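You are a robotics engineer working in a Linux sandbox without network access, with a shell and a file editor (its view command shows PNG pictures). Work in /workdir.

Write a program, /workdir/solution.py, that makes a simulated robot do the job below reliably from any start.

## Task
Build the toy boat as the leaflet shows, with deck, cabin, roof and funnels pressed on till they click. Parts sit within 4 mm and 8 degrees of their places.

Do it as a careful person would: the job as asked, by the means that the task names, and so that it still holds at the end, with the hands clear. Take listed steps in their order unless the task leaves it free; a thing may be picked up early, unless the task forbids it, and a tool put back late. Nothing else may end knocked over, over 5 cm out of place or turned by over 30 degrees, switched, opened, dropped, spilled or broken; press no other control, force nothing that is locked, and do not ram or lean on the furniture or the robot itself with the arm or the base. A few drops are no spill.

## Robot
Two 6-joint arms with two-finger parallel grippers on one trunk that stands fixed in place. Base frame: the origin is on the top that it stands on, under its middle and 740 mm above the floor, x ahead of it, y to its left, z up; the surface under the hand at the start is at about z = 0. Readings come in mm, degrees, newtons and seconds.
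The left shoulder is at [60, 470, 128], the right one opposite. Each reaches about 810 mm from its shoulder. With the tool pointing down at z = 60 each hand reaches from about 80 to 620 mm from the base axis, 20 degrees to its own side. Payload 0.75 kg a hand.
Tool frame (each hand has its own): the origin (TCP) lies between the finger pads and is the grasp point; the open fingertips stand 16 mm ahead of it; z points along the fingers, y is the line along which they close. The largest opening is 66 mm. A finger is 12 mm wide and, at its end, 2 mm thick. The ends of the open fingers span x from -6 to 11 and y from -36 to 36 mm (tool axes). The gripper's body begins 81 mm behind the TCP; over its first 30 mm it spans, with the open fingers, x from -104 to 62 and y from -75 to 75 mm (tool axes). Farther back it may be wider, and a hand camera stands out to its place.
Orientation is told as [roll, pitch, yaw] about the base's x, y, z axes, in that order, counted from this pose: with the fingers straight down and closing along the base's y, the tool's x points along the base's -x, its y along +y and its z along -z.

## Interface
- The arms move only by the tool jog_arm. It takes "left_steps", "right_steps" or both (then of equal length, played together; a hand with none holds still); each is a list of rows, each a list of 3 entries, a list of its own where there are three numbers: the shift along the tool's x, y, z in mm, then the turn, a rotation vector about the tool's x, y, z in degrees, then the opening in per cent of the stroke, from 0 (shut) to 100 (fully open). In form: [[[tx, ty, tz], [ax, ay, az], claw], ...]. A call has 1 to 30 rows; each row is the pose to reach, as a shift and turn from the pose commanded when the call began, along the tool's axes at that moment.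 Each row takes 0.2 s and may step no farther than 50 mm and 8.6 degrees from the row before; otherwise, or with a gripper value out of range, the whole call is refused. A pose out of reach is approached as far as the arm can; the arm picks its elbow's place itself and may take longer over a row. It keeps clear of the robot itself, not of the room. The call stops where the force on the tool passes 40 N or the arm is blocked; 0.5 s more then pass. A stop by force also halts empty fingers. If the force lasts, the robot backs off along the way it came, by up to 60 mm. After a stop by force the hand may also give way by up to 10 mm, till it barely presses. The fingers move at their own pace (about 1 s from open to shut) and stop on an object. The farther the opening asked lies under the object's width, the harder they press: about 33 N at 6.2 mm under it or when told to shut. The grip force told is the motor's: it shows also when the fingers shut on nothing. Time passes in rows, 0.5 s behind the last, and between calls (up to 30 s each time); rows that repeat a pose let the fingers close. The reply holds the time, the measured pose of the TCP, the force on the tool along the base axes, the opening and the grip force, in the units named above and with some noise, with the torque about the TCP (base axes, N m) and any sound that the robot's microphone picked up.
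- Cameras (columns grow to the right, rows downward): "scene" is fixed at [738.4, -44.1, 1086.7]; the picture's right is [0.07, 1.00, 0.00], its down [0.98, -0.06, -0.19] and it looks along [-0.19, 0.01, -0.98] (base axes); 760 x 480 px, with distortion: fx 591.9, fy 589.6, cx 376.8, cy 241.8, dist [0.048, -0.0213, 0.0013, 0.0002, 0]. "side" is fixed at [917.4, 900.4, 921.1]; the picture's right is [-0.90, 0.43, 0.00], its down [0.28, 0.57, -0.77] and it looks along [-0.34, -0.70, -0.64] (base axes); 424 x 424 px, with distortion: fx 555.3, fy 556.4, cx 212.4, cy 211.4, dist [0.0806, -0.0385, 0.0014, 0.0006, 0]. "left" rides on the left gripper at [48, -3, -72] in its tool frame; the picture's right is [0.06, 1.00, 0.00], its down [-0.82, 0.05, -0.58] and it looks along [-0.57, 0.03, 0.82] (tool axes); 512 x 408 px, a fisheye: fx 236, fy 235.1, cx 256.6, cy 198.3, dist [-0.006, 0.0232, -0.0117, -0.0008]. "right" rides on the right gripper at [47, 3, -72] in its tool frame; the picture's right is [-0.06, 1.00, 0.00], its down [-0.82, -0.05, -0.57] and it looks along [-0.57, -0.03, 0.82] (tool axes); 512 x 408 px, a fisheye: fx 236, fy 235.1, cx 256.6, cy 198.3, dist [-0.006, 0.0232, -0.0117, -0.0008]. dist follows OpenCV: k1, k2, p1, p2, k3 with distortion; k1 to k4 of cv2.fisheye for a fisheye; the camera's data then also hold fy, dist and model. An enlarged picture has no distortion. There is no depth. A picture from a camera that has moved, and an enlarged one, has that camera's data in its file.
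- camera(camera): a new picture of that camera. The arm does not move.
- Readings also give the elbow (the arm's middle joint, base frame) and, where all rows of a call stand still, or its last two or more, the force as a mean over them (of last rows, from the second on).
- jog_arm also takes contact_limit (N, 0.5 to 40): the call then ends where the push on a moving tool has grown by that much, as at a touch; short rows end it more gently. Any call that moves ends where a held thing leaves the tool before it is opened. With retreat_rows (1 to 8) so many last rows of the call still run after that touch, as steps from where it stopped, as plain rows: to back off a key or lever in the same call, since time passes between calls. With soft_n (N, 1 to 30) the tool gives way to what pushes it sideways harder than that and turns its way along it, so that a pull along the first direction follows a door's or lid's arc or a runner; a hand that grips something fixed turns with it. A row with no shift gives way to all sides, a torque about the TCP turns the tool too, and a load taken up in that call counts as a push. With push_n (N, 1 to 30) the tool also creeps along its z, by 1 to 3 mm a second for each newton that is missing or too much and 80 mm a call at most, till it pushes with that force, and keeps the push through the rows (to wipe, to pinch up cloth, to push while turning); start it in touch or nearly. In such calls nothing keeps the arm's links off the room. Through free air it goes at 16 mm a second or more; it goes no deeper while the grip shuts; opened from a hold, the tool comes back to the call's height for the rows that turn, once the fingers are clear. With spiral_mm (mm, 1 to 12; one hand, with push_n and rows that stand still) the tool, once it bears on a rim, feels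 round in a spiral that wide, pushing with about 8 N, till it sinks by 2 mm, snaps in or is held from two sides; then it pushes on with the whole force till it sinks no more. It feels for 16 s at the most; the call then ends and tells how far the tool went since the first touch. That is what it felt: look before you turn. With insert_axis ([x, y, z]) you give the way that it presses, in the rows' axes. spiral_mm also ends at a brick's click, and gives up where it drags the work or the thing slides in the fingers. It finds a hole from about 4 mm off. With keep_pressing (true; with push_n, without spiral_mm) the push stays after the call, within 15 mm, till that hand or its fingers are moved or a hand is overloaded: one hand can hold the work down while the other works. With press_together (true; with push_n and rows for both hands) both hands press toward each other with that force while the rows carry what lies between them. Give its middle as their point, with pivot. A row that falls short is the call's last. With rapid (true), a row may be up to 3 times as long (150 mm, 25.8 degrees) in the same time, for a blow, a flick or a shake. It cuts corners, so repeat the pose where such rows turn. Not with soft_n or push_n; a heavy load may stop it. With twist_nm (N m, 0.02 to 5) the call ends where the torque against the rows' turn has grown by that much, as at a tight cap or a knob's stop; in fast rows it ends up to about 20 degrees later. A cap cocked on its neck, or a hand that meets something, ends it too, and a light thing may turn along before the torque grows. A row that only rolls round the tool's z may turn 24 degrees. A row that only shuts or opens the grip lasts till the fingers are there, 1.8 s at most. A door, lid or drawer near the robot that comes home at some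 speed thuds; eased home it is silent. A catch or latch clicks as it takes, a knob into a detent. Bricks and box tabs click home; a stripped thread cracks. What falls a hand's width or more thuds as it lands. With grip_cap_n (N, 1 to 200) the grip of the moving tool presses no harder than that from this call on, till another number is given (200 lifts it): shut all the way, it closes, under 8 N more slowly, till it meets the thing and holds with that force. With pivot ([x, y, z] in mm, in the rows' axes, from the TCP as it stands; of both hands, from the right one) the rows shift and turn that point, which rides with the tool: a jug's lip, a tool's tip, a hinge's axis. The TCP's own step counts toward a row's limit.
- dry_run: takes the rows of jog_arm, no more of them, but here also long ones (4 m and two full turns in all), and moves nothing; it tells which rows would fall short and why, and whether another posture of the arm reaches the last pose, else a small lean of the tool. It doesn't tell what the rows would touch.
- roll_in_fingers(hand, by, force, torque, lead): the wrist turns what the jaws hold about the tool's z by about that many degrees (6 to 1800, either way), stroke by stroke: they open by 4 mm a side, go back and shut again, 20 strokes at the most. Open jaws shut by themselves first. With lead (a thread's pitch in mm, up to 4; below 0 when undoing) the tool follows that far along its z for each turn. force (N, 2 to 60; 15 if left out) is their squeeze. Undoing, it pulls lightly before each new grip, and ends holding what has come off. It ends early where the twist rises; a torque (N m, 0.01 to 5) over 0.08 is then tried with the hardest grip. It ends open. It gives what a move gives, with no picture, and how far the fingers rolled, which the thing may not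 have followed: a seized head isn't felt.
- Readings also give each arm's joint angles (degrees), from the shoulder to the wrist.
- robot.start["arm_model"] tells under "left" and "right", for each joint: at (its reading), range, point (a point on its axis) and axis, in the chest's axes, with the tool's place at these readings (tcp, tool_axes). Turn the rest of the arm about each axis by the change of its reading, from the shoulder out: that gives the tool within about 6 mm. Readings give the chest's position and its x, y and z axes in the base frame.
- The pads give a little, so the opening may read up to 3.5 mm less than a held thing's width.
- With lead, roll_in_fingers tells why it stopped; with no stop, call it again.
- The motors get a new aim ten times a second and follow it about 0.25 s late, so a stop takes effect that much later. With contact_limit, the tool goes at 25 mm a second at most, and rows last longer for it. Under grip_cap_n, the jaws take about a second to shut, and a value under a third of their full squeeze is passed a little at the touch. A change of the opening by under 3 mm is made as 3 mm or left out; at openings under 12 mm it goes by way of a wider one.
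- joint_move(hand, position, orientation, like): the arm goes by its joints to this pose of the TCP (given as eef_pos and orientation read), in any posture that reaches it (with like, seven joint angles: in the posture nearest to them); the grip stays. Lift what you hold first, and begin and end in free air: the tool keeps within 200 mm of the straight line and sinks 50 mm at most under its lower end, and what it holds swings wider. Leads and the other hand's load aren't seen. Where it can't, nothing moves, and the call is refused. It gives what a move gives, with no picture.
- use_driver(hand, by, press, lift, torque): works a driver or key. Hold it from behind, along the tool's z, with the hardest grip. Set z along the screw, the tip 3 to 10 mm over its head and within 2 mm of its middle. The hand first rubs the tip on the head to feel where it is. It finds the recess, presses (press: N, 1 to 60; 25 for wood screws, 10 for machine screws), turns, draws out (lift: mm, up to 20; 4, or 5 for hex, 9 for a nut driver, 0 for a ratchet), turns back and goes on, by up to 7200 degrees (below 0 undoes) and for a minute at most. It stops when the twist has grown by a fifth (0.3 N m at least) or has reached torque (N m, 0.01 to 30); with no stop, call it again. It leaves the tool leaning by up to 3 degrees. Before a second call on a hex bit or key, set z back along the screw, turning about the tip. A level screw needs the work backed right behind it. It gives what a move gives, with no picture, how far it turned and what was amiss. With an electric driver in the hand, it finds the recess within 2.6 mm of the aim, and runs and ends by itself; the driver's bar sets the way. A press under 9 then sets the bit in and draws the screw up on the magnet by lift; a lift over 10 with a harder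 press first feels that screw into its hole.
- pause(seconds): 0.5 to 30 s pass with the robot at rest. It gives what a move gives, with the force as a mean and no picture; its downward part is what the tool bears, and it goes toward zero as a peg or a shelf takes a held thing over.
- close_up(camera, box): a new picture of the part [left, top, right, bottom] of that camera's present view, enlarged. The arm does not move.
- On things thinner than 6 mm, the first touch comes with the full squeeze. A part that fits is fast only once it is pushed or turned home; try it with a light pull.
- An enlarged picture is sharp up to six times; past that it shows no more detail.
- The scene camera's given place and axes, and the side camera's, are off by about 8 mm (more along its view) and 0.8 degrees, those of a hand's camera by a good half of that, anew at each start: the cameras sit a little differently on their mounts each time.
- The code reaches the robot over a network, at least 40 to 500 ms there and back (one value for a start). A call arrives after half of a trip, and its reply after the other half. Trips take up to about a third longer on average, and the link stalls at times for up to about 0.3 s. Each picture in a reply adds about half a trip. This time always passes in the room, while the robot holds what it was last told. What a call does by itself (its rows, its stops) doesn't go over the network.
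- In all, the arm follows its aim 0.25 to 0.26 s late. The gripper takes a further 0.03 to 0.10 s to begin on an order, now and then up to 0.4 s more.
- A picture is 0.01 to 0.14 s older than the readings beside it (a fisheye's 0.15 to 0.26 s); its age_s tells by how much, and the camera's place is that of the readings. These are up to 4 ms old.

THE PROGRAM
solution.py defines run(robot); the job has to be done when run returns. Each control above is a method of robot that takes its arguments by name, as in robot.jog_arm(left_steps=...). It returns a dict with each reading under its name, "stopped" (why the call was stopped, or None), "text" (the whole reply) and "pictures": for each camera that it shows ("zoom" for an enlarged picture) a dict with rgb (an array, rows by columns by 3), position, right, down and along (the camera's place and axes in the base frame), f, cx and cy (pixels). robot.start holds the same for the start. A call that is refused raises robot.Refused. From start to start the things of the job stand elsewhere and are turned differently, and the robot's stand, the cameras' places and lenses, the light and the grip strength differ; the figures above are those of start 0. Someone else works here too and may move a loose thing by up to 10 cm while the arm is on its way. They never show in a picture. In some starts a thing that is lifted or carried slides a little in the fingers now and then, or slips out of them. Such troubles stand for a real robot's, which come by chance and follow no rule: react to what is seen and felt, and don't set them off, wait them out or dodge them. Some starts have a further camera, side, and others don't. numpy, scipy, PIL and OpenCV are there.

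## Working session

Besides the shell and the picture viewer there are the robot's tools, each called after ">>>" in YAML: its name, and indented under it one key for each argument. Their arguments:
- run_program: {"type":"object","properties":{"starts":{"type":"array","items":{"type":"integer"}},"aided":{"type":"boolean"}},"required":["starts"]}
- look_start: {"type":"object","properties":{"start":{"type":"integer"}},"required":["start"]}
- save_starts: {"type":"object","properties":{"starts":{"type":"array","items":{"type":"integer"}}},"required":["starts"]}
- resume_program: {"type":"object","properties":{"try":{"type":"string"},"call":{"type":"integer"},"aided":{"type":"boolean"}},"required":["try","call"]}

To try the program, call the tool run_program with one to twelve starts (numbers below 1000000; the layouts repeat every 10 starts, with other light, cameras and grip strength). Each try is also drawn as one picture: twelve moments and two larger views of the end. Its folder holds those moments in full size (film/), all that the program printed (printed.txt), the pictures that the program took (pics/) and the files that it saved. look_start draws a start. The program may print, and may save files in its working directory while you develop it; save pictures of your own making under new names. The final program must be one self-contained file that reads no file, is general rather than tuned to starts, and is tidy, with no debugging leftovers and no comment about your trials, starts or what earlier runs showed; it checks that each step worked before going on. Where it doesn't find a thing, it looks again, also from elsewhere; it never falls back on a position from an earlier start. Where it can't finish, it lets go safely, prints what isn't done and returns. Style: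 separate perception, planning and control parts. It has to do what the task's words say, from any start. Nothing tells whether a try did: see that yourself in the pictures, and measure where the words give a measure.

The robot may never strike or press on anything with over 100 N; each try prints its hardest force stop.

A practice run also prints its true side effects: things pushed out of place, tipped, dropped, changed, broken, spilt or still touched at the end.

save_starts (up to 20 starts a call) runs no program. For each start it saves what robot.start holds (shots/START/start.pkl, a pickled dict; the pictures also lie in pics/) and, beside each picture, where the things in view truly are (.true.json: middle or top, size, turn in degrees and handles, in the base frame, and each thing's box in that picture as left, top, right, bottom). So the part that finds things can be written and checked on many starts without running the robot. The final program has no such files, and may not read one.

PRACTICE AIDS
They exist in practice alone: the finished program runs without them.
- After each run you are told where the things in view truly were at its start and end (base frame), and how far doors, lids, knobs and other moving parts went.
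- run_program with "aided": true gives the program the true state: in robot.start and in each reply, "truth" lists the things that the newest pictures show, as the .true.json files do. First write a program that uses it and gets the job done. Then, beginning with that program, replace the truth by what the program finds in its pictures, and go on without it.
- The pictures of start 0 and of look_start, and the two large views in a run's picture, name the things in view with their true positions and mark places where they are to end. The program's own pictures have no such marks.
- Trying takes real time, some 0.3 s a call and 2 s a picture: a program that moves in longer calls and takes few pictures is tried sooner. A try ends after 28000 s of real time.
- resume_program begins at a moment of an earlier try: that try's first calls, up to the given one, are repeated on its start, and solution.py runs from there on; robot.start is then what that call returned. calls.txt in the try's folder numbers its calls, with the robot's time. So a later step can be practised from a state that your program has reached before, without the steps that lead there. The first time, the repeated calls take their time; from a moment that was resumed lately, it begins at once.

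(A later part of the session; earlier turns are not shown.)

```bash
cd /workdir; cat src/10_geometry.py src/20_shape.py src/30_models.tpl; cat src/params.json
```

```text
"""Build the toy boat of the leaflet with two arms and their hand cameras.

Lengths are in mm.  A pose is a 4 x 4 matrix; a twist is a small motion (shift, turn in
radians) along a pose's own axes.
"""
import cv2
import numpy as np
from scipy.optimize import lsq_linear
from scipy.spatial.transform import Rotation

# ======================================================================================
# Geometry
# ======================================================================================

DEG = np.pi / 180
EX, EY, UP = np.eye(3)
FINGERS_DOWN = np.diag([-1.0, 1.0, -1.0])


def unit(v):
    v = np.asarray(v, float)
    return v / np.maximum(np.linalg.norm(v, axis=-1, keepdims=True), 1e-12)


def turn(vector):
    return cv2.Rodrigues(np.asarray(vector, float).reshape(3, 1))[0]


def turn_vector(matrix):
    return Rotation.from_matrix(matrix).as_rotvec()


def pose(rotation=np.eye(3), place=(0, 0, 0)):
    result = np.eye(4)
    result[:3, :3], result[:3, 3] = rotation, place
    return result


def shift(x, y, z):
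    return pose(place=(x, y, z))


def upright(place, heading):
    return pose(turn(UP * heading), place)


def heading_of(frame):
    return np.arctan2(frame[1, 0] - frame[0, 1], frame[0, 0] + frame[1, 1])


def lean_of(frame):
    return np.arccos(np.clip(frame[2, 2], -1, 1))


def wrapped(angle, period=2 * np.pi):
    return (angle + period / 2) % period - period / 2


def inverse(frame):
    return pose(frame[:3, :3].T, -frame[:3, :3].T @ frame[:3, 3])


def carry(frame, points):
    return np.asarray(points, float) @ frame[:3, :3].T + frame[:3, 3]


def twisted(frame, twist):
    return frame @ pose(turn(twist[3:]), twist[:3])


def twist_between(first, second):
    step = inverse(first) @ second
    return np.r_[step[:3, 3], turn_vector(step[:3, :3])]


def twist_map(frame):
    """The matrix that tells a twist of `frame` along the axes of its parent."""
    rotation = frame[:3, :3]
    result = np.zeros((6, 6))
    result[:3, :3] = result[3:, 3:] = rotation
    result[:3, 3:] = np.cross(frame[:3, 3], rotation.T).T
    return result


def spread(shifts, turns_deg):
    """The covariance of a twist from its standard deviations."""
    return np.diag(np.r_[np.ones(3) * shifts, np.ones(3) * turns_deg * DEG] ** 2)


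# ======================================================================================
# Perception: shapes and their outlines
# ======================================================================================

class Shape:
    """A rigid thing: sampled curves that may show as edges, and a skin that hides things.

    A curve sample is a ball of some radius on a core line, with the normals of the two faces
    that meet there.  That covers sharp edges, rounded edges, cylinders and cones alike.
    """

    def __init__(self, step=1.0):
        self.step = step
        self.curves = np.zeros((0, 18))
        self.skin = np.zeros((0, 3, 3))
        self.skin_paint = np.zeros(0, int)
        self.points = None

    def add(self, other, frame=np.eye(4)):
        curves = other.curves.copy()
        curves[:, :3] = carry(frame, curves[:, :3])
        for k in (3, 6, 9):
            curves[:, k:k + 3] = curves[:, k:k + 3] @ frame[:3, :3].T
        self.curves = np.vstack([self.curves, curves])
        self.skin = np.concatenate([self.skin, carry(frame, other.skin)])
        self.skin_paint = np.r_[self.skin_paint, other.skin_paint]
        return self

    def curve(self, core, along, first, second, step, paint, radius=0.0, slope=0.0, kind="ridge",
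              crease=1.0):
        """kind: a "ridge" can be a silhouette, a "seam" never is, a "tube" always is."""
        rows = np.zeros((len(core), 18))
        rows[:, :3], rows[:, 3:6], rows[:, 6:9], rows[:, 9:12] = core, along, first, second
        cosine = (rows[:, 6:9] * rows[:, 9:12]).sum(1)
        width = {"ridge": np.sqrt(np.clip((1 + cosine) / 2, 0, 1)), "seam": 2, "tube": -2}[kind]
        for k, value in enumerate((radius, slope, width, crease * (kind != "tube"), step, paint)):
            rows[:, 12 + k] = value
        self.curves = np.vstack([self.curves, rows])

    def fractions(self, length, least=1):
        count = max(least, int(length / self.step + 0.37))
        return (np.arange(count)[:, None] + 0.5) / count, length / count

    def line(self, start, end, first, second, paint, **style):
        start, end = np.asarray(start, float), np.asarray(end, float)
        share, step = self.fractions(np.linalg.norm(end - start))
        self.curve(start + share * (end - start), unit(end - start), first, second, step, paint, **style)

    def cover(self, rings, paint, capped=True):
        """Skin between rings that run anticlockwise and rise on the outside."""
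        rings = np.asarray(rings, float)
        if capped:
            rings = np.concatenate([np.broadcast_to(rings[0].mean(0), rings[:1].shape), rings,
                                    np.broadcast_to(rings[-1].mean(0), rings[:1].shape)])
        following = np.roll(rings, -1, axis=1)
        skin = np.concatenate([np.stack([rings[:-1], following[:-1], following[1:]], 2),
                               np.stack([rings[:-1], following[1:], rings[1:]], 2)]).reshape(-1, 3, 3)
        skin = skin[np.linalg.norm(np.cross(skin[:, 1] - skin[:, 0], skin[:, 2] - skin[:, 0]), axis=1) > 1e-3]
        self.skin = np.concatenate([self.skin, skin])
        self.skin_paint = np.r_[self.skin_paint, np.full(len(skin), paint)]

    def loft(self, rings, paint, levels=None, uprights=True):
        """A flat-faced body through polygons; `levels` names those whose edges are drawn."""
        rings = np.asarray(rings, float)
        following = np.roll(rings, -1, axis=1)
        sides = unit(np.cross(following[:-1] - rings[1:], following[1:] - rings[:-1]))
        lids = np.broadcast_to(UP, rings[:1].shape)
        faces = np.concatenate([-lids, sides, lids])

        def edge(start, end, first, second):
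            bend = np.cross(first, second) @ unit(end - start)
            if abs(bend) > 0.05:
                self.line(start, end, first, second, paint, kind="ridge" if bend > 0 else "seam",
                          crease=float(first @ second < 0.75))

        for level in range(len(rings)):
            for k in range(rings.shape[1]):
                if levels is None or level in levels:
                    edge(rings[level, k], following[level, k], faces[level + 1, k], faces[level, k])
                if uprights and level + 1 < len(rings) and rings[level + 1, k, 2] > rings[level, k, 2]:
                    edge(rings[level, k], rings[level + 1, k], sides[level, k - 1], sides[level, k])
        self.cover(rings, paint)
        return self

    def block(self, low, high, radius, paint, foot=True, crease=0.5):
        """A box with rounded edges; without `foot` it grows out of a face under it."""
        low, high = np.array(low, float) + radius, np.array(high, float) - radius
        if not foot:
            low[2] -= radius
        for axis in range(3):
            others = [(axis + 1) % 3, (axis + 2) % 3]
            for signs in ((1, 1), (1, -1), (-1, 1), (-1, -1)):
                start, normals = low.copy(), np.eye(3)[others] * np.array(signs)[:, None]
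                start[others] = np.where(np.array(signs) > 0, high[others], low[others])
                end = start.copy()
                end[axis] = high[axis]
                if foot or normals[:, 2].min() >= 0:
                    self.line(start, end, *normals, paint, radius=radius, crease=crease)
        corners = np.array([[high[0], low[1]], high[:2], [low[0], high[1]], low[:2]]).repeat(2, axis=0)
        outward = np.array([[0, -1], [1, 0], [1, 0], [0, 1], [0, 1], [-1, 0], [-1, 0], [0, -1]])
        self.cover([np.c_[corners + outward * grow, np.full(8, z)] for grow, z in
                    ((0, low[2] - radius * foot), (radius, low[2]), (radius, high[2]), (0, high[2] + radius))], paint)
        return self

    def lathe(self, profile, paint, centre=(0, 0), crease=1.0, sides=12, capped=True):
        """A turned body from (radius, height, rounding) points, rising on the outside.

        A rounding of None draws no edge at that point.  `paint` may be a list, one entry a point.
        """
        points = np.array([p[:2] for p in profile], float)
        paints = np.broadcast_to(paint, len(points))
        ways = np.vstack([[1, 0], unit(np.diff(points, axis=0)), [-1, 0]])
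        normals = np.c_[ways[:, 1], -ways[:, 0]]
        middle = np.r_[centre, 0.0]
        rims = []
        for k, (point, rounding) in enumerate(zip(points, (p[2] for p in profile))):
            first, second = normals[k], normals[k + 1]
            convex = first[0] * second[1] - first[1] * second[0] > 1e-6
            radius = (rounding or 0) * convex
            core = point - radius * (first + second) / max(1 + first @ second, 1e-6)
            rims.append([core + radius * n for n in (first, unit(first + second), second)][:3 if radius else 1])
            if rounding is None:
                continue
            share, step = self.fractions(2 * np.pi * point[0], 12)
            out = np.c_[np.cos(2 * np.pi * share), np.sin(2 * np.pi * share), 0 * share]
            self.curve(middle + out * core[0] + UP * core[1], np.cross(UP, out), out * first[0] + UP * first[1],
                       out * second[0] + UP * second[1], step, paints[k], radius=radius,
                       kind="ridge" if convex else "seam",
                       crease=crease * (radius < 1.6) * (1.0 if first @ second < 0.9 or not convex else 0.0))
        for k in range(len(points) - 1):
            start, end, normal = rims[k][-1], rims[k + 1][0], normals[k + 1]
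            if normal[0] > 0.7 and end[1] - start[1] > 0.5 and (profile[k][2], profile[k + 1][2]) != (None, None):
                share, step = self.fractions(end[1] - start[1])
                wall = start + share * (end - start)
                radius = wall[:, 0] / normal[0]
                self.curve(middle + UP * (wall[:, 1] - radius * normal[1])[:, None], UP, EX, EX, step, paints[k],
                           radius=radius, slope=normal[1], kind="tube")
        angles = np.arange(sides) * 2 * np.pi / sides
        count = len(self.skin)
        self.cover([middle + np.c_[r * np.cos(angles), r * np.sin(angles), np.full(sides, z)]
                    for rim in rims for r, z in rim], paints[0], capped)
        nearest = np.searchsorted(np.maximum.accumulate(points[:, 1]), self.skin[count:, :, 2].mean(1), "right") - 1
        self.skin_paint[count:] = paints[np.clip(nearest, 0, len(points) - 1)]
        return self

    def drop(self, where):
        """Leave out the curve samples whose core points `where` picks."""
        self.curves = self.curves[~where(self.curves[:, :3])]
        return self

    def cloud(self):
        """Points every few mm along the skin's edges."""
        if self.points is None:
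            first, second = self.skin.reshape(-1, 3), np.roll(self.skin, 1, axis=1).reshape(-1, 3)
            counts = (np.linalg.norm(second - first, axis=1) / 2.5).astype(int) + 1
            points = np.vstack([np.linspace(a, b, n, endpoint=False) for a, b, n in zip(first, second, counts)])
            self.points = points[np.unique(np.round(points / 3), axis=0, return_index=True)[1]]
        return self.points

    def corners(self):
        points = self.skin.reshape(-1, 3)
        low, high = points.min(0), points.max(0)
        return np.array([[x, y, z] for x in (low[0], high[0]) for y in (low[1], high[1]) for z in (low[2], high[2])])


def first_hits(rays, skin):
    """For rays from the origin: the multiple of each at which it meets the skin, and the face."""
    normals = np.cross(skin[:, 1] - skin[:, 0], skin[:, 2] - skin[:, 0])
    offsets = (normals * skin[:, 0]).sum(1)
    facing = np.flatnonzero(offsets < 0)
    reach, face = np.full(len(rays), np.inf), np.zeros(len(rays), int)
    rays32 = rays.astype(np.float32)
    inside = np.ones((len(rays), len(facing)), bool)
    for k in range(3):
        inside &= rays32 @ np.cross(skin[facing, k], skin[facing, k - 1]).astype(np.float32).T >= 0
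    ray, hit = np.nonzero(inside)
    hit = facing[hit]
    multiple = offsets[hit] / np.minimum((rays[ray] * normals[hit]).sum(1), -1e-9)
    order = np.argsort(-multiple)
    reach[ray[order]], face[ray[order]] = multiple[order], hit[order]
    return reach, face


class Outline:
    """The edges of a shape that a view shows, with the shape at a pose in the camera's frame."""

    def __init__(self, view, shape, frame, screens=None, gap=3.0):
        curves, eye = shape.curves, inverse(frame)[:3, 3]
        sight = curves[:, :3] - eye
        size = curves[:, 16] * view.focal[0] / np.linalg.norm(sight, axis=1)
        kept = np.flatnonzero(np.diff(np.floor(np.r_[0, np.cumsum(size / gap)])) > 0)
        curves, sight, size = curves[kept], sight[kept], np.maximum(size[kept], gap)
        core, along, first, second = (curves[:, k:k + 3] for k in (0, 3, 6, 9))
        radius, slope, width, crease = curves[:, 12:16].T
        ahead = (sight * along).sum(1)
        square = sight - along * ahead[:, None]
        towards, middle = unit(square), unit(first + second)
        across = np.cross(along, towards)
        tip = (-radius - slope * ahead) / np.maximum(np.linalg.norm(square, axis=1), 1e-9)
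        side = np.sqrt(np.clip(1 - slope ** 2 - tip ** 2, 0, 1))
        normal = [slope[:, None] * along + tip[:, None] * towards + sign * side[:, None] * across for sign in (1, -1)]
        valid = [(side > 0.05) & ((n * middle).sum(1) >= width) for n in normal]
        points = [core + radius[:, None] * n for n in normal + [middle]]
        facing = np.maximum((unit(sight) * first).sum(1), (unit(sight) * second).sum(1))
        valid.append((crease > 0) & (facing < -0.08))
        valid, count = np.concatenate(valid), len(curves)
        source = np.tile(np.arange(count), 3)[valid]
        self.source = kept[source]
        self.points, self.normals = np.vstack(points)[valid], np.vstack(normal + [across])[valid]
        self.along, self.paint = along[source], curves[source, 17].astype(int)
        self.rim = (np.arange(3 * count) < 2 * count)[valid]
        seen_length = np.linalg.norm(np.cross(unit(sight), along), axis=1)[source]
        self.weight = seen_length * size[source] / gap * np.where(self.rim, 1, crease[source])
        self.blur = np.where(self.rim, 0, 0.4 * radius[source])
        self.whole = self.weight.sum()
        self.keep(view.shows(carry(frame, self.points)) & (seen_length > 0.2))
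        skin, paints = carry(frame, shape.skin), shape.skin_paint
        if screens is not None:
            skin, paints = np.concatenate([skin, screens.skin]), np.r_[paints, screens.skin_paint]
        rays = carry(frame, self.points + 0.3 * self.normals * self.rim[:, None])
        self.keep((1 - first_hits(rays, skin)[0]) * np.linalg.norm(rays, axis=1) < 1.0)
        reach, face = first_hits(carry(frame, self.points + 1.5 * self.normals), skin)
        self.border = self.rim & (np.isinf(reach) | (paints[face] != self.paint))

    def keep(self, chosen):
        for name in ("source", "points", "normals", "along", "paint", "rim", "weight", "blur"):
            setattr(self, name, getattr(self, name)[chosen])

    def in_picture(self, view, frame):
        """Pixels, unit normals and tangents in the picture, and pixels a mm across the edge."""
        pixels, moved, ahead = (view.project(carry(frame, self.points + 0.1 * d))
                                for d in (0, self.normals, self.along))
        tangent = unit(ahead - pixels)
        normal = tangent[:, ::-1] * (1, -1)
        scale = 10 * ((moved - pixels) * normal).sum(1)
        return pixels, normal * np.sign(scale)[:, None], tangent, np.abs(scale)


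# ======================================================================================
# Perception: the parts of the kit and the fingers
# ======================================================================================

BLUE, YELLOW, RED, ORANGE, GREEN, BLACK, WHITE, GREY, NAVY, PLAIN = range(10)


def boat_ring(half, z):
    half = np.array(half, float)
    ring = np.vstack([half * (1, -1), half[::-1]])
    return np.c_[ring, np.full(len(ring), z)]


def hull_shape():
    outer = [(-105, <h_y0=17.5>), (<h_x1=-97>, <h_y1=30>), (<h_x2=-80>, <h_y2=35>), (<h_x3=25>, <h_y2>), (<h_x4=55>, <h_y4=31>), (<h_x5=80>, <h_y5=21>), (<h_x6=97>, <h_y6=9.5>), (105, <h_y7=2>)]
    inner = [(<i_x0=-101>, <i_y0=16>), (<i_x1=-94>, <i_y1=26.5>), (<i_x2=-79.5>, <i_y2=31>), (<i_x3=25>, <i_y2>), (<i_x4=54>, <i_y4=27>), (<i_x5=78>, <i_y5=17.5>), (<i_x6=94>, <i_y6=6.5>), (<i_x7=99>, <i_y7=1>)]
    keel = np.array(outer) * (<k_sx=0.95>, <k_sy=0.82>)
    floor = np.array(inner) * (<f_sx=0.95>, <f_sy=0.78>)
    shape = Shape(1.5).loft([boat_ring(keel, 0), boat_ring(outer, <k_z=14>), boat_ring(outer, 40), boat_ring(inner, 40),
                             boat_ring(inner, <k_z>), boat_ring(floor, FLOOR_Z)], BLUE, levels=(0, 1, 2, 3))
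    shape.drop(lambda p: (np.abs(p[:, 0] - NOTCH_X) < 4.5) & (p[:, 2] > 30))
    for side in (1, -1):
        for way in (1, -1):
            x = NOTCH_X + way * <n_w=4>
            shape.line((x, side * <i_y2>, 40), (x, side * <h_y2>, 40), UP, -way * EX, BLUE)
            for y, out in ((<i_y2>, -side), (<h_y2>, side)):
                shape.line((x, side * y, <n_z=26>), (x, side * y, 40), out * EY, -way * EX, BLUE)
    for middle in POCKETS_X:
        for way in (1, -1):
            near, far, arm = (middle + way * d for d in (<b_in=15.7>, <b_out=18.2>, <b_arm=9>))
            for y0, y1, x0 in ((-<b_yo=11.2>, <b_yo>, near), (<b_yi=8.7>, <b_yo>, arm), (-<b_yo>, -<b_yi>, arm)):
                shape.block((min(x0, far), y0, FLOOR_Z), (max(x0, far), y1, <b_z=10>), 0, BLUE, foot=False)
    return shape


def deck_shape():
    edge = [(-<d_l=105>, <d_y0=17.5>), (<d_x1=-97>, <d_y1=30>), (<d_x2=-80>, <d_y2=35>), (<d_x3=25>, <d_y2>), (<d_x4=55>, <d_y4=31>), (<d_x5=80>, <d_y5=21>), (<d_x6=97>, <d_y6=9.5>), (<d_l>, <d_y7=2>)]
    top = np.array(edge) * (<d_sx=0.993>, <d_sy=0.98>)
    shape = Shape(1.5).loft([boat_ring(edge, <d_z0=4>), boat_ring(edge, <d_z1=7>), boat_ring(top, DECK_TOP)], YELLOW)
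    shape.curves[:, 15] = 0
    shape.step = 1.0
    shape.block((CABIN_X - <d_bx=28>, -<d_by=15>, DECK_TOP), (CABIN_X + <d_bx>, <d_by>, <d_bz=20>), <d_br=1>, YELLOW, foot=False)
    shape.lathe([(<p_r=4.7>, DECK_TOP, None), (<p_r>, <p_z=32>, 0), (<p_r2=3.5>, <p_top=35>, 0)], YELLOW, (POST_X, 0))
    shape.lathe([(<c_ro=12.2>, DECK_TOP, None), (<c_ro>, <c_z=16>, 0.4), (<c_ri=9.8>, <c_z>, 0.4), (<c_ri>, DECK_TOP, None)],
                YELLOW, (CUP_X, 0))
    shape.lathe([(<s_ro=7>, DECK_TOP, None), (<s_ro>, <s_z=24>, 0.4), (<s_ri=4.5>, <s_z>, 0.4), (<s_ri>, DECK_TOP, None)],
                YELLOW, (SOCKET_X, 0))
    return shape


def axle_shape():
    half = Shape().lathe([(<a_r=6>, 0, None), (<a_r>, <a_l=28>, 0.5), (<a_rod=3.3>, <a_l>, None), (<a_rod>, <w_0=38>, 0)], YELLOW)
    for low, high in ((<w_0>, <w_1=40>), (<w_2=51.5>, <w_3=53.5>)):
        half.lathe([(<w_ri=19.5>, low + 0.3, None), (<w_ri>, low, 0), (<w_ro=26>, low, 0), (<w_ro>, high, 0), (<w_ri>, high, 0),
                    (<w_ri>, high - 0.3, None)], RED, sides=16)
    half.lathe([(22, <w_1>, None), (22, <w_2>, None)], RED)
    return Shape().add(half, pose(turn(EY * np.pi / 2))).add(half, pose(turn(-EY * np.pi / 2)))


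def ballast_shape():
    """Its glossy sides mirror what is round it, so only the top counts as grey."""
    shape = Shape().block((-<g_x=15>, -<g_y=8>, 0), (<g_x>, <g_y>, 21), <g_r=0.8>, PLAIN, crease=0.5)
    shape.drop(lambda p: p[:, 2] > 19.9)
    return shape.block((-<g_tx=14.8>, -<g_ty=7.8>, <g_z0=20.4>), (<g_tx>, <g_ty>, <g_z=22>), 0.7, GREY, crease=0)


def cabin_shape():
    shape = Shape().block((-<e_x=33>, -<e_y=20>, 0), (<e_x>, <e_y>, CABIN_TOP), <e_r=2.5>, WHITE, crease=0.3)
    shape.block((-<r_x=17>, -<r_y=10>, CABIN_TOP), (<r_x>, <r_y>, <r_z=39>), <r_r=1>, WHITE, foot=False)
    porthole = Shape().lathe([(<o_r=5.3>, 0, None), (<o_r>, <o_h=0.5>, 0), (<o_ri=3.8>, <o_h>, 0), (<o_ri>, 0.1, None)], PLAIN, sides=6)
    for side in (1, -1):
        for x in (-<o_x=20>, 0, <o_x>):
            shape.add(porthole, pose(turn(-side * EX * np.pi / 2), (x, side * <e_y>, <o_z=20>)))
    return shape


def roof_shape():
    shape = Shape().block((-<t_x=38>, -<t_y=25>, 0), (<t_x>, <t_y>, ROOF_TOP), <t_r=2.5>, RED, crease=0.2)
    for x in (-PEG_X, PEG_X):
        shape.lathe([(<q_r=4.7>, ROOF_TOP, None), (<q_r>, <q_z=19>, 0), (<q_r2=3.5>, <q_top=22>, 0)], RED, (x, 0))
    return shape


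def funnel_shape():
    return Shape().lathe([(<u_r=10.2>, 0, 0.5), (<u_r>, <u_b0=20>, 0), (<u_r>, <u_b1=26.5>, 0), (<u_r>, <u_top=36>, 0.8),
                          (<u_ri=7.7>, <u_top>, 0.4), (<u_ri>, 30, None)], [PLAIN, YELLOW, BLACK, BLACK, BLACK, BLACK])


def buoy_shape(paint):
    return Shape().lathe([(<l_ri=6>, 5, None), (<l_ri>, 0, <l_fi=4.5>), (<l_ro=16>, 0, <l_fo=4.8>), (<l_ro>, <l_z=10>, <l_fo>), (<l_ri>, <l_z>, <l_fi>),
                          (<l_ri>, 5, None)], paint, capped=False)


def captain_shape():
    shape = Shape().lathe([(<m_r=9>, 0, 1), (<m_r>, <m_z=20>, 0), (<m_rs=6>, <m_zs=24.5>, 0)], [PLAIN, NAVY, NAVY])
    shape.add(Shape().lathe([(<m_r>, <m_z> - 0.5, 0), (<m_r> - 0.1, <m_z>, None)], NAVY, crease=0))
    shape.lathe([(<m_rh=7.4>, <m_zh=24>, <m_fh=4.5>), (<m_rh>, <m_zc=36.3>, None)], PLAIN)
    return shape.lathe([(<m_rc=8.3>, <m_zc>, 0.6), (<m_rc>, <m_top=41>, 0.6)], WHITE)


def mast_shape():
    shape = Shape().lathe([(<s_r=3.9>, 0, <s_f=1>), (<s_r>, <s_z0=48>, None)], GREEN)
    shape.lathe([(<s_rc=9.5>, <s_z0>, <s_fc=2>), (<s_rc>, <s_z1=63>, <s_fc>), (<s_r2=4>, <s_z1>, None), (<s_r2>, <s_z2=82>, 0)], GREEN)
    return shape.lathe([(<s_rk=6>, <s_z2>, <s_fk=2>), (<s_rk>, <s_top=93>, <s_fk>)], GREEN)


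def finger_shape(opening, margin=0.0):
    """Both fingers in the tool's frame; with a margin, as a screen that hides a little more."""
    sections = ((<F_n2=17.1>, <F_f2=-21.6>, <F_i2=5.3>, <F_o2=16>, -40), (<F_n=4.85>, <F_f=-4.85>, <F_i=0.3>, <F_o=1.8>, 16 + margin))
    if margin:
        sections = ((24, -30, 6, 32, -70), (23, -25, 5, 30, -48)) + sections
    shape = Shape()
    for side in (1, -1):
        rings = [[(x, side * (opening / 2 + y), z) for x, y in ((far - margin, inner - margin / 3), (near + margin, inner - margin / 3),
                                                                (near + margin, outer + margin), (far - margin, outer + margin))][::side]
                 for near, far, inner, outer, z in sections]
        shape.loft(rings, BLACK, levels=(len(sections) - 1,))
    shape.curves[:, 15] = 0
    return shape


FLOOR_Z, NOTCH_X, POCKETS_X = <FLOOR=4>, <NOTCH=-35>, (<POCK0=-68>, <POCK1=30>)
DECK_TOP, POST_X, CABIN_X, CUP_X, SOCKET_X = <DTOP=8>, <POST=-80>, <CABX=-20>, <CUP=42>, <SOCK=76>
CABIN_TOP, ROOF_TOP, PEG_X = <CTOP=34>, <RTOP=10>, <PEG=18.5>

{
"F_n2": 19.0027,
"F_f2": -22.6627,
"F_i2": 5.7162,
"F_o2": 25.8807,
"F_n": 7.7141,
"F_f": -2.1762,
"F_i": 0.0102,
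"F_o": 1.7622,
"h_y0": 18.0,
"h_x1": -97.0,
"h_y1": 30.0,
"h_x2": -80.0,
"h_y2": 35.0,
"h_x3": 25.0,
"h_x4": 55.0,
"h_y4": 31.0,
"h_x5": 80.0,
"h_y5": 21.0,
"h_x6": 98.0,
"h_y6": 9.0,
"h_y7": 2.0,
"POCK0": -68.0,
"b_in": 16.0,
"b_out": 19.0,
"b_yo": 12.0,
"b_yi": 9.0,
"b_z": 12.0,
"i_x0": -100.2103,
"i_y0": 15.8829,
"i_x1": -92.9819,
"i_y1": 26.3885,
"i_x2": -77.2784,
"i_y2": 31.0,
"i_x3": 24.8691,
"i_x4": 53.6082,
"i_y4": 27.3276,
"i_x5": 76.7064,
"i_y5": 18.3887,
"i_x6": 93.1884,
"i_y6": 7.7534,
"i_x7": 99.3179,
"i_y7": 1.6233,
"k_sx": 0.931,
"k_sy": 0.8474,
"f_sx": 0.95,
"f_sy": 0.78,
"k_z": 16.709,
"n_w": 4.0,
"n_z": 26.0,
"b_arm": 9.0,
"FLOOR": 6.0,
"NOTCH": -35.0,
"POCK1": 30.0,
"d_y0": 18.0,
"d_x6": 98.0,
"d_y6": 9.0,
"POST": -80.8218,
"CUP": 41.2701,
"SOCK": 75.3022,
"d_sx": 0.9982,
"d_sy": 0.9799,
"d_z0": 4.9401,
"d_z1": 6.9274,
"d_bx": 27.8156,
"d_by": 14.7543,
"d_bz": 21.1512,
"d_br": 0.3788,
"p_r": 4.8654,
"p_z": 30.7173,
"p_r2": 3.2694,
"c_ro": 11.8884,
"c_z": 16.4237,
"c_ri": 9.387,
"s_ro": 7.0637,
"s_z": 23.5768,
"s_ri": 4.1549,
"CABX": -19.8744,
"a_r": 6.0875,
"a_l": 25.884,
"a_rod": 2.9319,
"w_0": 37.6571,
"w_1": 39.7797,
"w_2": 51.4851,
"w_ri": 18.7515,
"w_ro": 25.4972,
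"e_y": 19.9493,
"e_r": 2.7103,
"r_x": 16.6408,
"r_y": 9.2064,
"r_r": 2.6341,
"o_r": 5.4991,
"o_h": 0.8871,
"o_ri": 3.8748,
"o_x": 19.0294,
"o_z": 21.3277,
"CTOP": 34.2529,
"t_y": 24.9362,
"t_r": 4.1999,
"q_r": 4.8989,
"q_z": 18.1287,
"q_r2": 3.5419,
"RTOP": 10.5353,
"PEG": 19.9909,
"g_tx": 14.6288,
"g_ty": 7.5585,
"l_ri": 6.5649,
"l_fi": 4.1514,
"l_ro": 16.3296,
"l_fo": 4.06,
"s_r": 3.8124,
"s_z0": 48.7621,
"s_rc": 9.3098,
"s_fc": 1.678,
"s_z1": 63.0277,
"s_r2": 3.9811,
"s_z2": 85.1734,
"s_rk": 5.7993,
"s_fk": 0.1902,
"u_r": 10.4379,
"u_b0": 20.2815,
"u_b1": 26.9547,
"u_ri": 7.8085,
"m_r": 8.8101,
"m_z": 19.9659,
"m_rs": 7.2459,
"m_zs": 26.9881,
"m_rh": 7.6614,
"m_zh": 22.9675,
"m_fh": 6.5518,
"m_zc": 36.2277,
"m_rc": 8.2845
}
```

```bash
cd /workdir; cat src/40_fit.py src/50_world.py src/52_kit.py
```

```text
# ======================================================================================
# Perception: finding a shape's pose in a picture
# ======================================================================================

def ramp(value, low, high):
    return np.clip((value - low) / (high - low), 0, 1)


class View:
    """A picture with its camera's optics."""

    def __init__(self, picture, cast=(0.03, -0.13)):
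        self.rgb = np.asarray(picture["rgb"])[..., :3].astype(np.float32)
        self.size = np.array(self.rgb.shape[1::-1])
        axes = np.array([picture["right"], picture["down"], picture["along"]], float).T
        self.told = pose(Rotation.from_matrix(axes).as_matrix(), picture["position"])
        self.focal = np.array([picture["f"], picture.get("fy") or picture["f"]], float)
        self.centre = np.array([picture["cx"], picture["cy"]], float)
        self.model = picture.get("model")
        self.dist = np.array(picture["dist"], float) if self.model else None
        self.cast = cast
        self.layers = {}

    def project(self, points):
        x, y, z = np.moveaxis(np.asarray(points), -1, 0)
        k = self.dist
        if self.model == "fisheye":
            radius = np.maximum(np.hypot(x, y), 1e-9)
            angle = np.arctan2(radius, z)
            a2 = angle * angle
            gain = angle * (1 + a2 * (k[0] + a2 * (k[1] + a2 * (k[2] + a2 * k[3])))) / radius
            u, v = x * gain, y * gain
        else:
            u, v = x / np.maximum(z, 1e-3), y / np.maximum(z, 1e-3)
            if self.model:
                r2 = np.minimum(u * u + v * v, 2.0)
                gain = 1 + r2 * (k[0] + r2 * (k[1] + r2 * k[4]))
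                u, v = (u * gain + 2 * k[2] * u * v + k[3] * (r2 + 2 * u * u),
                        v * gain + k[2] * (r2 + 2 * v * v) + 2 * k[3] * u * v)
        return np.stack([u, v], -1) * self.focal + self.centre

    def rays(self, pixels):
        """Unit directions in the camera's frame."""
        pixels = np.asarray(pixels, float)
        plane = (pixels - self.centre) / self.focal
        for _ in range(6):
            if self.model == "fisheye":
                angle = np.maximum(np.linalg.norm(plane, axis=-1, keepdims=True), 1e-9)
                rays = np.concatenate([plane * np.sin(angle) / angle, np.cos(angle)], -1)
            else:
                rays = unit(np.concatenate([plane, np.ones_like(plane[..., :1])], -1))
            plane = plane + (pixels - self.project(rays)) / self.focal
        return rays

    def shows(self, points, margin=4):
        pixels = self.project(points)
        return ((pixels > margin) & (pixels < self.size - 1 - margin)).all(-1) & (unit(points)[..., 2] > 0.5)

    def layer(self, name, make):
        if name not in self.layers:
            self.layers[name] = make()
        return self.layers[name]

    def tones(self):
        """Brightness and two colour differences, scaled so that faint edges weigh alike."""
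        def make():
            r, g, b = np.moveaxis(self.rgb, -1, 0)
            tones = np.dstack([(r + g + b) / 3, 1.2 * (r - g), 1.2 * ((r + g) / 2 - b)])
            return cv2.GaussianBlur(tones, (0, 0), 0.7)
        return self.layer("tones", make)

    def chroma(self):
        """Log brightness, and log red and blue over green as they differ from the table top's."""
        def make():
            r, g, b = np.moveaxis(np.log(cv2.GaussianBlur(self.rgb, (0, 0), 0.8) + 4), -1, 0)
            return np.maximum(np.maximum(r, g), b), r - g - self.cast[0], b - g - self.cast[1]
        return self.layer("chroma", make)

    def likeness(self, paint):
        """How much each pixel looks like that paint, 0 to 1."""
        def make():
            light, red, blue = self.chroma()
            dark = np.percentile(light[::4, ::4], 80) - light
            if paint == BLUE:
                return ramp(blue - red, 0.25, 0.6) * ramp(blue, 0.1, 0.25) * ramp(red, 0.0, -0.1)
            if paint == YELLOW:
                return ramp(-blue, 0.22, 0.5) * ramp(red, -0.1, 0.0) * ramp(red, 0.55, 0.4)
            if paint == RED:
                return ramp(red, 0.25, 0.6) * ramp(blue / np.maximum(red, 0.1), -0.55, -0.35)
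            if paint == ORANGE:
                return ramp(red, 0.25, 0.55) * ramp(blue / np.maximum(red, 0.1), -0.25, -0.5)
            if paint == GREEN:
                return ramp(-red, 0.12, 0.35) * ramp(blue, 0.05, -0.1)
            if paint == BLACK:
                return ramp(dark, 0.6, 1.2) * ramp(np.hypot(red, blue), 0.45, 0.3)
            if paint == NAVY:
                return ramp(dark, 0.3, 0.8) * ramp(blue, 0.15, 0.35) * ramp(red, -0.6, -0.4)
            if paint == WHITE:
                return ramp(blue, -0.07, 0.01) * ramp(np.hypot(red, blue), 0.3, 0.18) * ramp(dark, 0.9, 0.5)
            if paint == GREY:
                return ramp(blue, -0.04, 0.08) * ramp(np.hypot(red, blue), 0.42, 0.3) * ramp(dark, 1.4, 1.0)
            return np.zeros_like(light)
        return self.layer(paint, lambda: make().astype(np.float32))


def sample(image, pixels):
    pixels = np.asarray(pixels, np.float32)
    return cv2.remap(image, pixels[..., 0], pixels[..., 1], cv2.INTER_LINEAR, borderMode=cv2.BORDER_REPLICATE)


class Sighting:
    """A fitted pose in the camera's frame, what the picture tells about it, and how well it fits."""

    def __init__(self, frame, information=np.zeros((6, 6)), match=0.0, colour=0.0, share=0.0):
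        self.frame, self.information, self.match, self.colour, self.share = frame, information, match, colour, share


def edge_candidates(view, outline, frame, reach):
    """The likeliest picture edges across each outline point: offsets in pixels and strengths."""
    pixels, normal, tangent, scale = outline.in_picture(view, frame)
    steps = np.arange(-reach - 2, reach + 3)
    lines = pixels[:, None] + steps[:, None] * normal[:, None]
    tones = sum(sample(view.tones(), lines + k * tangent[:, None]) for k in (-3, -1.5, 0, 1.5, 3)) / 5
    slope = np.linalg.norm(tones[:, 2:] - tones[:, :-2], axis=2) / 2
    before, here, after = slope[:, :-2], slope[:, 1:-1], slope[:, 2:]
    offsets = steps[2:-2] + np.clip((after - before) / np.maximum(2 * (2 * here - before - after), 1e-6), -0.5, 0.5)
    faint = 0.8 + 0.012 * tones[:, 2:-2, 0]
    strength = (here >= before) * (here > after) * ramp(here / faint, 0.5, 1.5) * (here / (here + 4 * faint))
    colour = np.zeros(len(pixels))
    for paint in set(outline.paint[outline.border]) - {PLAIN}:
        rows = outline.border & (outline.paint == paint)
        inner, outer = (sample(view.likeness(paint), lines[rows, 2:-2] + k * normal[rows, None]) for k in (-3, 3))
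        trust = 0.5 if paint in (WHITE, GREY, BLACK, NAVY) else 0.85
        strength[rows] *= 1.5 * np.clip(1 - trust + trust * (inner - outer), 0.05, 1)
        colour[rows] = (inner - outer)[:, reach]
    best = np.argsort(-strength, axis=1)[:, :4]
    return np.take_along_axis(offsets, best, 1), np.take_along_axis(strength, best, 1), scale, colour


def refine(view, shape, frame, expected, doubt, screens=None, reaches=(7, 4, 3)):
    """Fit the outline to the picture's edges, held by an expected pose and its covariance."""
    belief = np.linalg.inv(doubt)
    for reach in reaches:
        outline = Outline(view, shape, frame, screens)
        if len(outline.points) < 12:
            return Sighting(frame)
        offsets, strength, scale, colour = edge_candidates(view, outline, frame, reach)
        slopes = np.c_[outline.normals, np.cross(outline.points, outline.normals)] * scale[:, None]
        softness = (outline.blur * scale) ** 2
        strayed, step = twist_between(expected, frame), np.zeros(6)
        for width in np.geomspace(reach / 2, max(reach / 5, 0.8), 6):
            misses = offsets - (slopes @ step)[:, None]
            odds = strength * np.exp(-misses ** 2 / (2 * (width ** 2 + softness))[:, None])
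            odds /= odds.sum(1, keepdims=True) + 0.06
            trust = outline.weight / (2 * width ** 2 + 4 * softness + (0.25 * scale) ** 2)
            information = slopes.T @ (slopes * (trust * odds.sum(1))[:, None])
            pull = slopes.T @ (trust * (odds * offsets).sum(1))
            step = np.linalg.solve(information + belief, pull - belief @ strayed)
        frame = twisted(frame, step)
    tinted = outline.weight * (outline.border & (outline.paint != PLAIN))
    sighting = Sighting(frame, information, np.average(odds.sum(1), weights=outline.weight + 1e-9),
                        np.average(colour, weights=tinted + 1e-9), outline.weight.sum() / outline.whole)
    sighting.detail = outline, slopes, trust * odds.sum(1), (odds * misses).sum(1) / (odds.sum(1) + 1e-9)
    return sighting


def evidence(view, paints, grain):
    """Coarse maps for the search, `grain` pixels a cell: edges by direction, and paints."""
    def shrunk(image):
        return cv2.resize(image, None, fx=1 / grain, fy=1 / grain, interpolation=cv2.INTER_AREA)

    def edges():
        fine = max(1, grain // 2)
        tones = cv2.resize(view.tones(), None, fx=1 / fine, fy=1 / fine, interpolation=cv2.INTER_AREA)
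        du, dv = cv2.Sobel(tones, -1, 1, 0) / 8, cv2.Sobel(tones, -1, 0, 1) / 8
        uu, uv, vv = (du * du).sum(2), (du * dv).sum(2), (dv * dv).sum(2)
        total = uu + vv + 1e-6
        strength = total / (total + (2 + 0.035 * tones[..., 0]) ** 2)
        maps = []
        for angle in np.arange(8) * np.pi / 8:
            c, s = np.cos(angle), np.sin(angle)
            aligned = strength * np.clip((c * c * uu + 2 * c * s * uv + s * s * vv) / total, 0, 1) ** 4
            aligned = cv2.dilate(aligned.astype(np.float32), np.ones((2 + (grain > 1),) * 2))
            maps.append(cv2.resize(aligned, shrunk(view.rgb[..., 0]).shape[::-1], interpolation=cv2.INTER_AREA))
        return np.array([cv2.GaussianBlur(m, (0, 0), 0.7) for m in maps])

    tints = {p: view.layer((p, grain), lambda: cv2.GaussianBlur(shrunk(view.likeness(p)), (0, 0), 0.7)) for p in paints}
    return view.layer(("edges", grain), edges), tints


def search(view, shape, expected, doubt, screens=None, keep=3):
    """The poses within the doubt whose outlines suit the picture best, from coarse to fine."""
    outline = Outline(view, shape, expected, screens, gap=2.0)
    if len(outline.points) < 12:
        return []
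    random = np.random.default_rng(len(outline.points))
    chosen = random.choice(len(outline.points), 140, p=outline.weight / outline.weight.sum())
    pixels, normal, _, scale = (values[chosen] for values in outline.in_picture(view, expected))
    points, normals = outline.points[chosen], outline.normals[chosen]
    paint = np.where(outline.border, outline.paint, PLAIN)[chosen]
    bins = np.round(np.arctan2(normal[:, 1], normal[:, 0]) * 8 / np.pi).astype(int) % 8
    root = np.linalg.cholesky(doubt)
    slopes = np.c_[normals, np.cross(points, normals)] * scale[:, None] @ root
    sways, modes = np.linalg.eigh(slopes.T @ slopes / len(points))
    sways, root = np.sqrt(np.maximum(sways, 1e-9)), root @ modes
    extent = np.sqrt(np.linalg.eigvalsh(np.cov(pixels.T))[0])

    def scores(draws, grain):
        edges, tints = evidence(view, set(paint) - {PLAIN}, grain)
        twists = draws @ root.T
        moved = points @ Rotation.from_rotvec(twists[:, 3:]).as_matrix().transpose(0, 2, 1) + twists[:, None, :3]
        cells = (view.project(carry(expected, moved)) + 0.5) / grain
        limit = np.array(edges.shape[:0:-1]) - 1
        whole = np.clip(cells, 0, limit).astype(int)
        total = edges[bins, whole[..., 1], whole[..., 0]].sum(1)
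        for tint, image in tints.items():
            rows = paint == tint
            inner, outer = (np.clip(cells[:, rows] + k * normal[rows], 0, limit).astype(int) for k in (-1.5, 1.5))
            total += 1.5 * (image[inner[..., 1], inner[..., 0]] - image[outer[..., 1], outer[..., 0]]).sum(1)
        return total / len(points) - 0.004 * (draws ** 2).sum(1)

    grain = int(2 ** np.clip(np.round(np.log2(min(sways[-1] / 2, extent / 3))), 1, 4))
    draws = 1.3 * random.standard_normal((2500, 6))
    while True:
        for _ in range(2):
            order = np.argsort(-scores(draws, grain))[:400]
            leaders = []
            while len(order) and len(leaders) < 12:
                leaders.append(draws[order[0]])
                order = order[np.linalg.norm((draws[order] - leaders[-1]) * sways, axis=1) > 1.2 * grain]
            stride = np.minimum(0.7 * grain / sways, 0.6)
            draws = np.vstack([leaders, np.repeat(leaders, 60, axis=0) + stride * random.standard_normal((60 * len(leaders), 6))])
        if grain <= 2:
            return [twisted(expected, root @ leader) for leader in leaders[:keep]]
        grain //= 2


def locate(view, shape, expected, doubt, screens=None):
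    """The best fit of the shape near an expected pose in the camera's frame."""
    starts = search(view, shape, expected, doubt, screens)
    sightings = [refine(view, shape, start, expected, doubt, screens, (6, 4)) for start in starts + [expected]]
    best = max(sightings, key=lambda s: s.match + 0.5 * s.colour)
    return refine(view, shape, best.frame, expected, doubt, screens, (4, 3))



# ======================================================================================
# Perception: one filter over the poses of the parts, the hands and the cameras
# ======================================================================================

class Body:
    """Something whose pose is estimated relative to a parent, or to the base if it has none."""

    def __init__(self, name, shape=None):
        self.name, self.shape = name, shape
        self.parent, self.local, self.slot = None, np.eye(4), None

    @property
    def pose(self):
        return self.local if self.parent is None else self.parent.pose @ self.local

    def own_slope(self):
        return np.eye(6)

    def nudge(self, change):
        self.local = twisted(self.local, change)

    def rides_on(self, other):
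        return self is other or (self.parent is not None and self.parent.rides_on(other))


class Linkage(Body):
    """An arm's joints.  Its estimated state is how far each joint truly is from its reading."""

    TURNING = [0, 1, 3, 4, 5, 6]

    def __init__(self, name, model, chest):
        super().__init__(name)
        self.home = np.radians(model["at"])[self.TURNING]
        self.limits = np.radians(model["range"])[self.TURNING]
        self.points = carry(chest, model["point"])[self.TURNING]
        self.axes = unit(np.array(model["axis"])[self.TURNING] @ chest[:3, :3].T)
        self.tool = chest @ pose(Rotation.from_matrix(np.array(model["tool_axes"]).T).as_matrix(), model["tcp"])
        self.shoulder, elbow, wrist = self.points[[1, 2, 4]]
        self.lengths = np.linalg.norm([elbow - self.shoulder, wrist - elbow, self.tool[:3, 3] - wrist], axis=1)
        self.joints, self.offsets, self.reading = self.home, np.zeros(6), self.tool

    def forward(self, joints):
        """The tool's pose, and its twist for a turn of each joint."""
        frame, axes, points = np.eye(4), np.zeros((6, 3)), np.zeros((6, 3))
        for k in range(6):
            axes[k], points[k] = frame[:3, :3] @ self.axes[k], carry(frame, self.points[k])
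            rotation = turn(self.axes[k] * (joints[k] - self.home[k]))
            frame = frame @ pose(rotation, self.points[k] - rotation @ self.points[k])
        frame = frame @ self.tool
        return frame, np.c_[np.cross(axes, frame[:3, 3] - points) @ frame[:3, :3], axes @ frame[:3, :3]].T

    def solve(self, target, joints):
        """The joints near those given that bring the model's tool as close to the target as they can."""
        weights = np.r_[1, 1, 1, 300, 300, 300]
        for _ in range(25):
            frame, slope = self.forward(joints)
            slope, miss = slope * weights[:, None], twist_between(frame, target) * weights
            step = np.linalg.solve(slope.T @ slope + 25 * np.eye(6), slope.T @ miss)
            joints = joints + step * min(1, 0.3 / (np.abs(step).max() + 1e-12))
            joints[2] = max(joints[2], 12 * DEG)
            if np.abs(step).max() < 1e-5:
                break
        return joints

    def moved(self, change):
        """What the tool's pose would read after that change of the joints."""
        return self.reading @ inverse(self.forward(self.joints)[0]) @ self.forward(self.joints + change)[0]

    def take(self, reading, joints):
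        self.reading, self.joints = reading, self.solve(reading, joints)
        self.nudge(0)

    def own_slope(self):
        return self.slope

    def nudge(self, change):
        self.offsets = self.offsets + change
        self.local, self.slope = self.moved(self.offsets), self.forward(self.joints + self.offsets)[1]


class World:
    """A Kalman filter whose state is a twist for each body."""

    def __init__(self):
        self.bodies, self.covariance = [], np.zeros((0, 0))

    def put(self, body, parent, local, doubt):
        """Start a body's estimate afresh."""
        if body.slot is None:
            body.slot = slice(len(self.covariance), len(self.covariance) + 6)
            self.bodies.append(body)
            self.covariance = np.pad(self.covariance, (0, 6))
        body.parent, body.local = parent, local
        self.covariance[body.slot] = self.covariance[:, body.slot] = 0
        self.loosen(body, doubt)
        return body

    def loosen(self, body, doubt):
        self.covariance[body.slot, body.slot] += doubt

    def fade(self, body, kept, doubt):
        """Let a body's offset from its parent drift back to nothing, give or take the doubt."""
        body.local = twisted(np.eye(4), kept * twist_between(np.eye(4), body.local))
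        self.covariance[body.slot] *= kept
        self.covariance[:, body.slot] *= kept
        self.loosen(body, (1 - kept ** 2) * doubt)

    def slope(self, body):
        slope = np.zeros((6, len(self.covariance)))
        if body is not None:
            if body.parent is not None:
                slope = twist_map(inverse(body.local)) @ self.slope(body.parent)
            slope[:, body.slot] += body.own_slope()
        return slope

    def relative(self, body, base=None):
        """A body's pose in the frame of another, that pose's slope over the state, and its doubt."""
        frame = body.pose if base is None else inverse(base.pose) @ body.pose
        slope = self.slope(body) - twist_map(inverse(frame)) @ self.slope(base)
        return frame, slope, slope @ self.covariance @ slope.T + spread(1e-3, 1e-4)

    def attach(self, body, parent):
        """From now on the body moves with that parent."""
        frame, slope, _ = self.relative(body, parent)
        change = np.eye(len(self.covariance))
        change[body.slot] = slope
        self.covariance = change @ self.covariance @ change.T
        body.parent, body.local = parent, frame

    def absorb(self, slope, doubt, information, pull):
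        """Take in a measurement of a relative pose; `pull` is its information times its surprise."""
        belief = np.linalg.inv(doubt)
        after = np.linalg.inv(belief + information)
        gain = self.covariance @ slope.T @ belief
        self.covariance -= gain @ (doubt - after) @ gain.T
        self.covariance = (self.covariance + self.covariance.T) / 2
        change = gain @ after @ pull
        for body in self.bodies:
            body.nudge(change[body.slot])

    def tell(self, body, base, frame, doubt):
        """Take in that a body is at a pose in the frame of `base`, give or take the doubt."""
        expected, slope, own = self.relative(body, base)
        information = np.linalg.inv(doubt)
        self.absorb(slope, own, information, information @ twist_between(expected, frame))


# ======================================================================================
# The kit, as the leaflet shows it
# ======================================================================================

TRAY_FLOOR = 4.0
DECK_Z = 35.0
ANY_WAY = np.arange(24) * 15 * DEG
CROSSWISE = np.array([0, np.pi])


class Part(Body):
    """A part, its seat in the hull's frame, and how it is held and put on.

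    period: the turn after which it looks the same, 0 if it is round
    pinches: points between the fingertips; width and headings: the fingers' gap and directions
    depth: how far it sinks from the first touch to its seat; clicks: whether it is pressed on
    """

    def __init__(self, name, shape, support, seat, period, pinches, width, headings, depth, clicks=False):
        super().__init__(name, shape)
        self.support, self.seat, self.period = support, shift(seat[0], 0, seat[1]), period
        self.pinches, self.width, self.headings = np.array(pinches, float), width, headings
        self.depth, self.clicks, self.seated = depth, clicks, False

    def target(self):
        """Where its seat is now."""
        return self.support.pose @ inverse(self.support.seat) @ self.seat

    def turns(self):
        """The turns about its upright axis that leave it looking the same."""
        return np.arange(0, 2 * np.pi - 1e-6, self.period) if self.period else ANY_WAY


def make_kit():
    """The hull, and then the other parts in the order of the leaflet's steps."""
    half, whole = np.pi, 2 * np.pi
    top = DECK_Z + DECK_TOP
    hull = Part("hull", hull_shape(), None, (0, 0), whole, [(0, 33, 33), (0, -33, 33)], 4, CROSSWISE, 0)
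    weights = [Part(name, ballast_shape(), hull, (x, FLOOR_Z), half, [(0, 0, 15)], 16, CROSSWISE, 6)
               for name, x in zip(("aft weight", "fore weight"), POCKETS_X)]
    axle = Part("axle", axle_shape(), hull, (NOTCH_X, 30), half, [(0, 0, 0)], 12, CROSSWISE, 13)
    axle.seat = axle.seat @ upright((0, 0, 0), np.pi / 2)
    deck = Part("deck", deck_shape(), hull, (0, DECK_Z), whole, [(-10, 0, 16.5)], 29.5, CROSSWISE, 5, True)
    cabin = Part("cabin", cabin_shape(), deck, (CABIN_X, top), half, [(0, 0, 21)], 40, CROSSWISE, 13, True)
    roof = Part("roof", roof_shape(), cabin, (CABIN_X, top + CABIN_TOP), half, [(0, 0, 6)], 50, CROSSWISE, 5, True)
    funnels = [Part(name, funnel_shape(), roof, (CABIN_X + x, top + CABIN_TOP + ROOF_TOP), 0, [(0, 0, 20)], 21, ANY_WAY,
                    11.5, True) for name, x in (("aft funnel", -PEG_X), ("fore funnel", PEG_X))]
    buoys = [Part(name, buoy_shape(paint), deck, (POST_X, top + z), 0, [(0, 0, 5.5)], 32.5, ANY_WAY, 27 - z)
             for name, paint, z in (("orange buoy", ORANGE, 0), ("white buoy", WHITE, 10))]
    captain = Part("captain", captain_shape(), deck, (CUP_X, top), whole, [(0, 0, 17)], 17.7, ANY_WAY, 8.5)
    mast = Part("mast", mast_shape(), deck, (SOCKET_X, top), 0, [(0, 0, 55)], 18.6, ANY_WAY, 15.5)
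    return [hull, *weights, axle, deck, cabin, roof, *funnels, *buoys, captain, mast]
```

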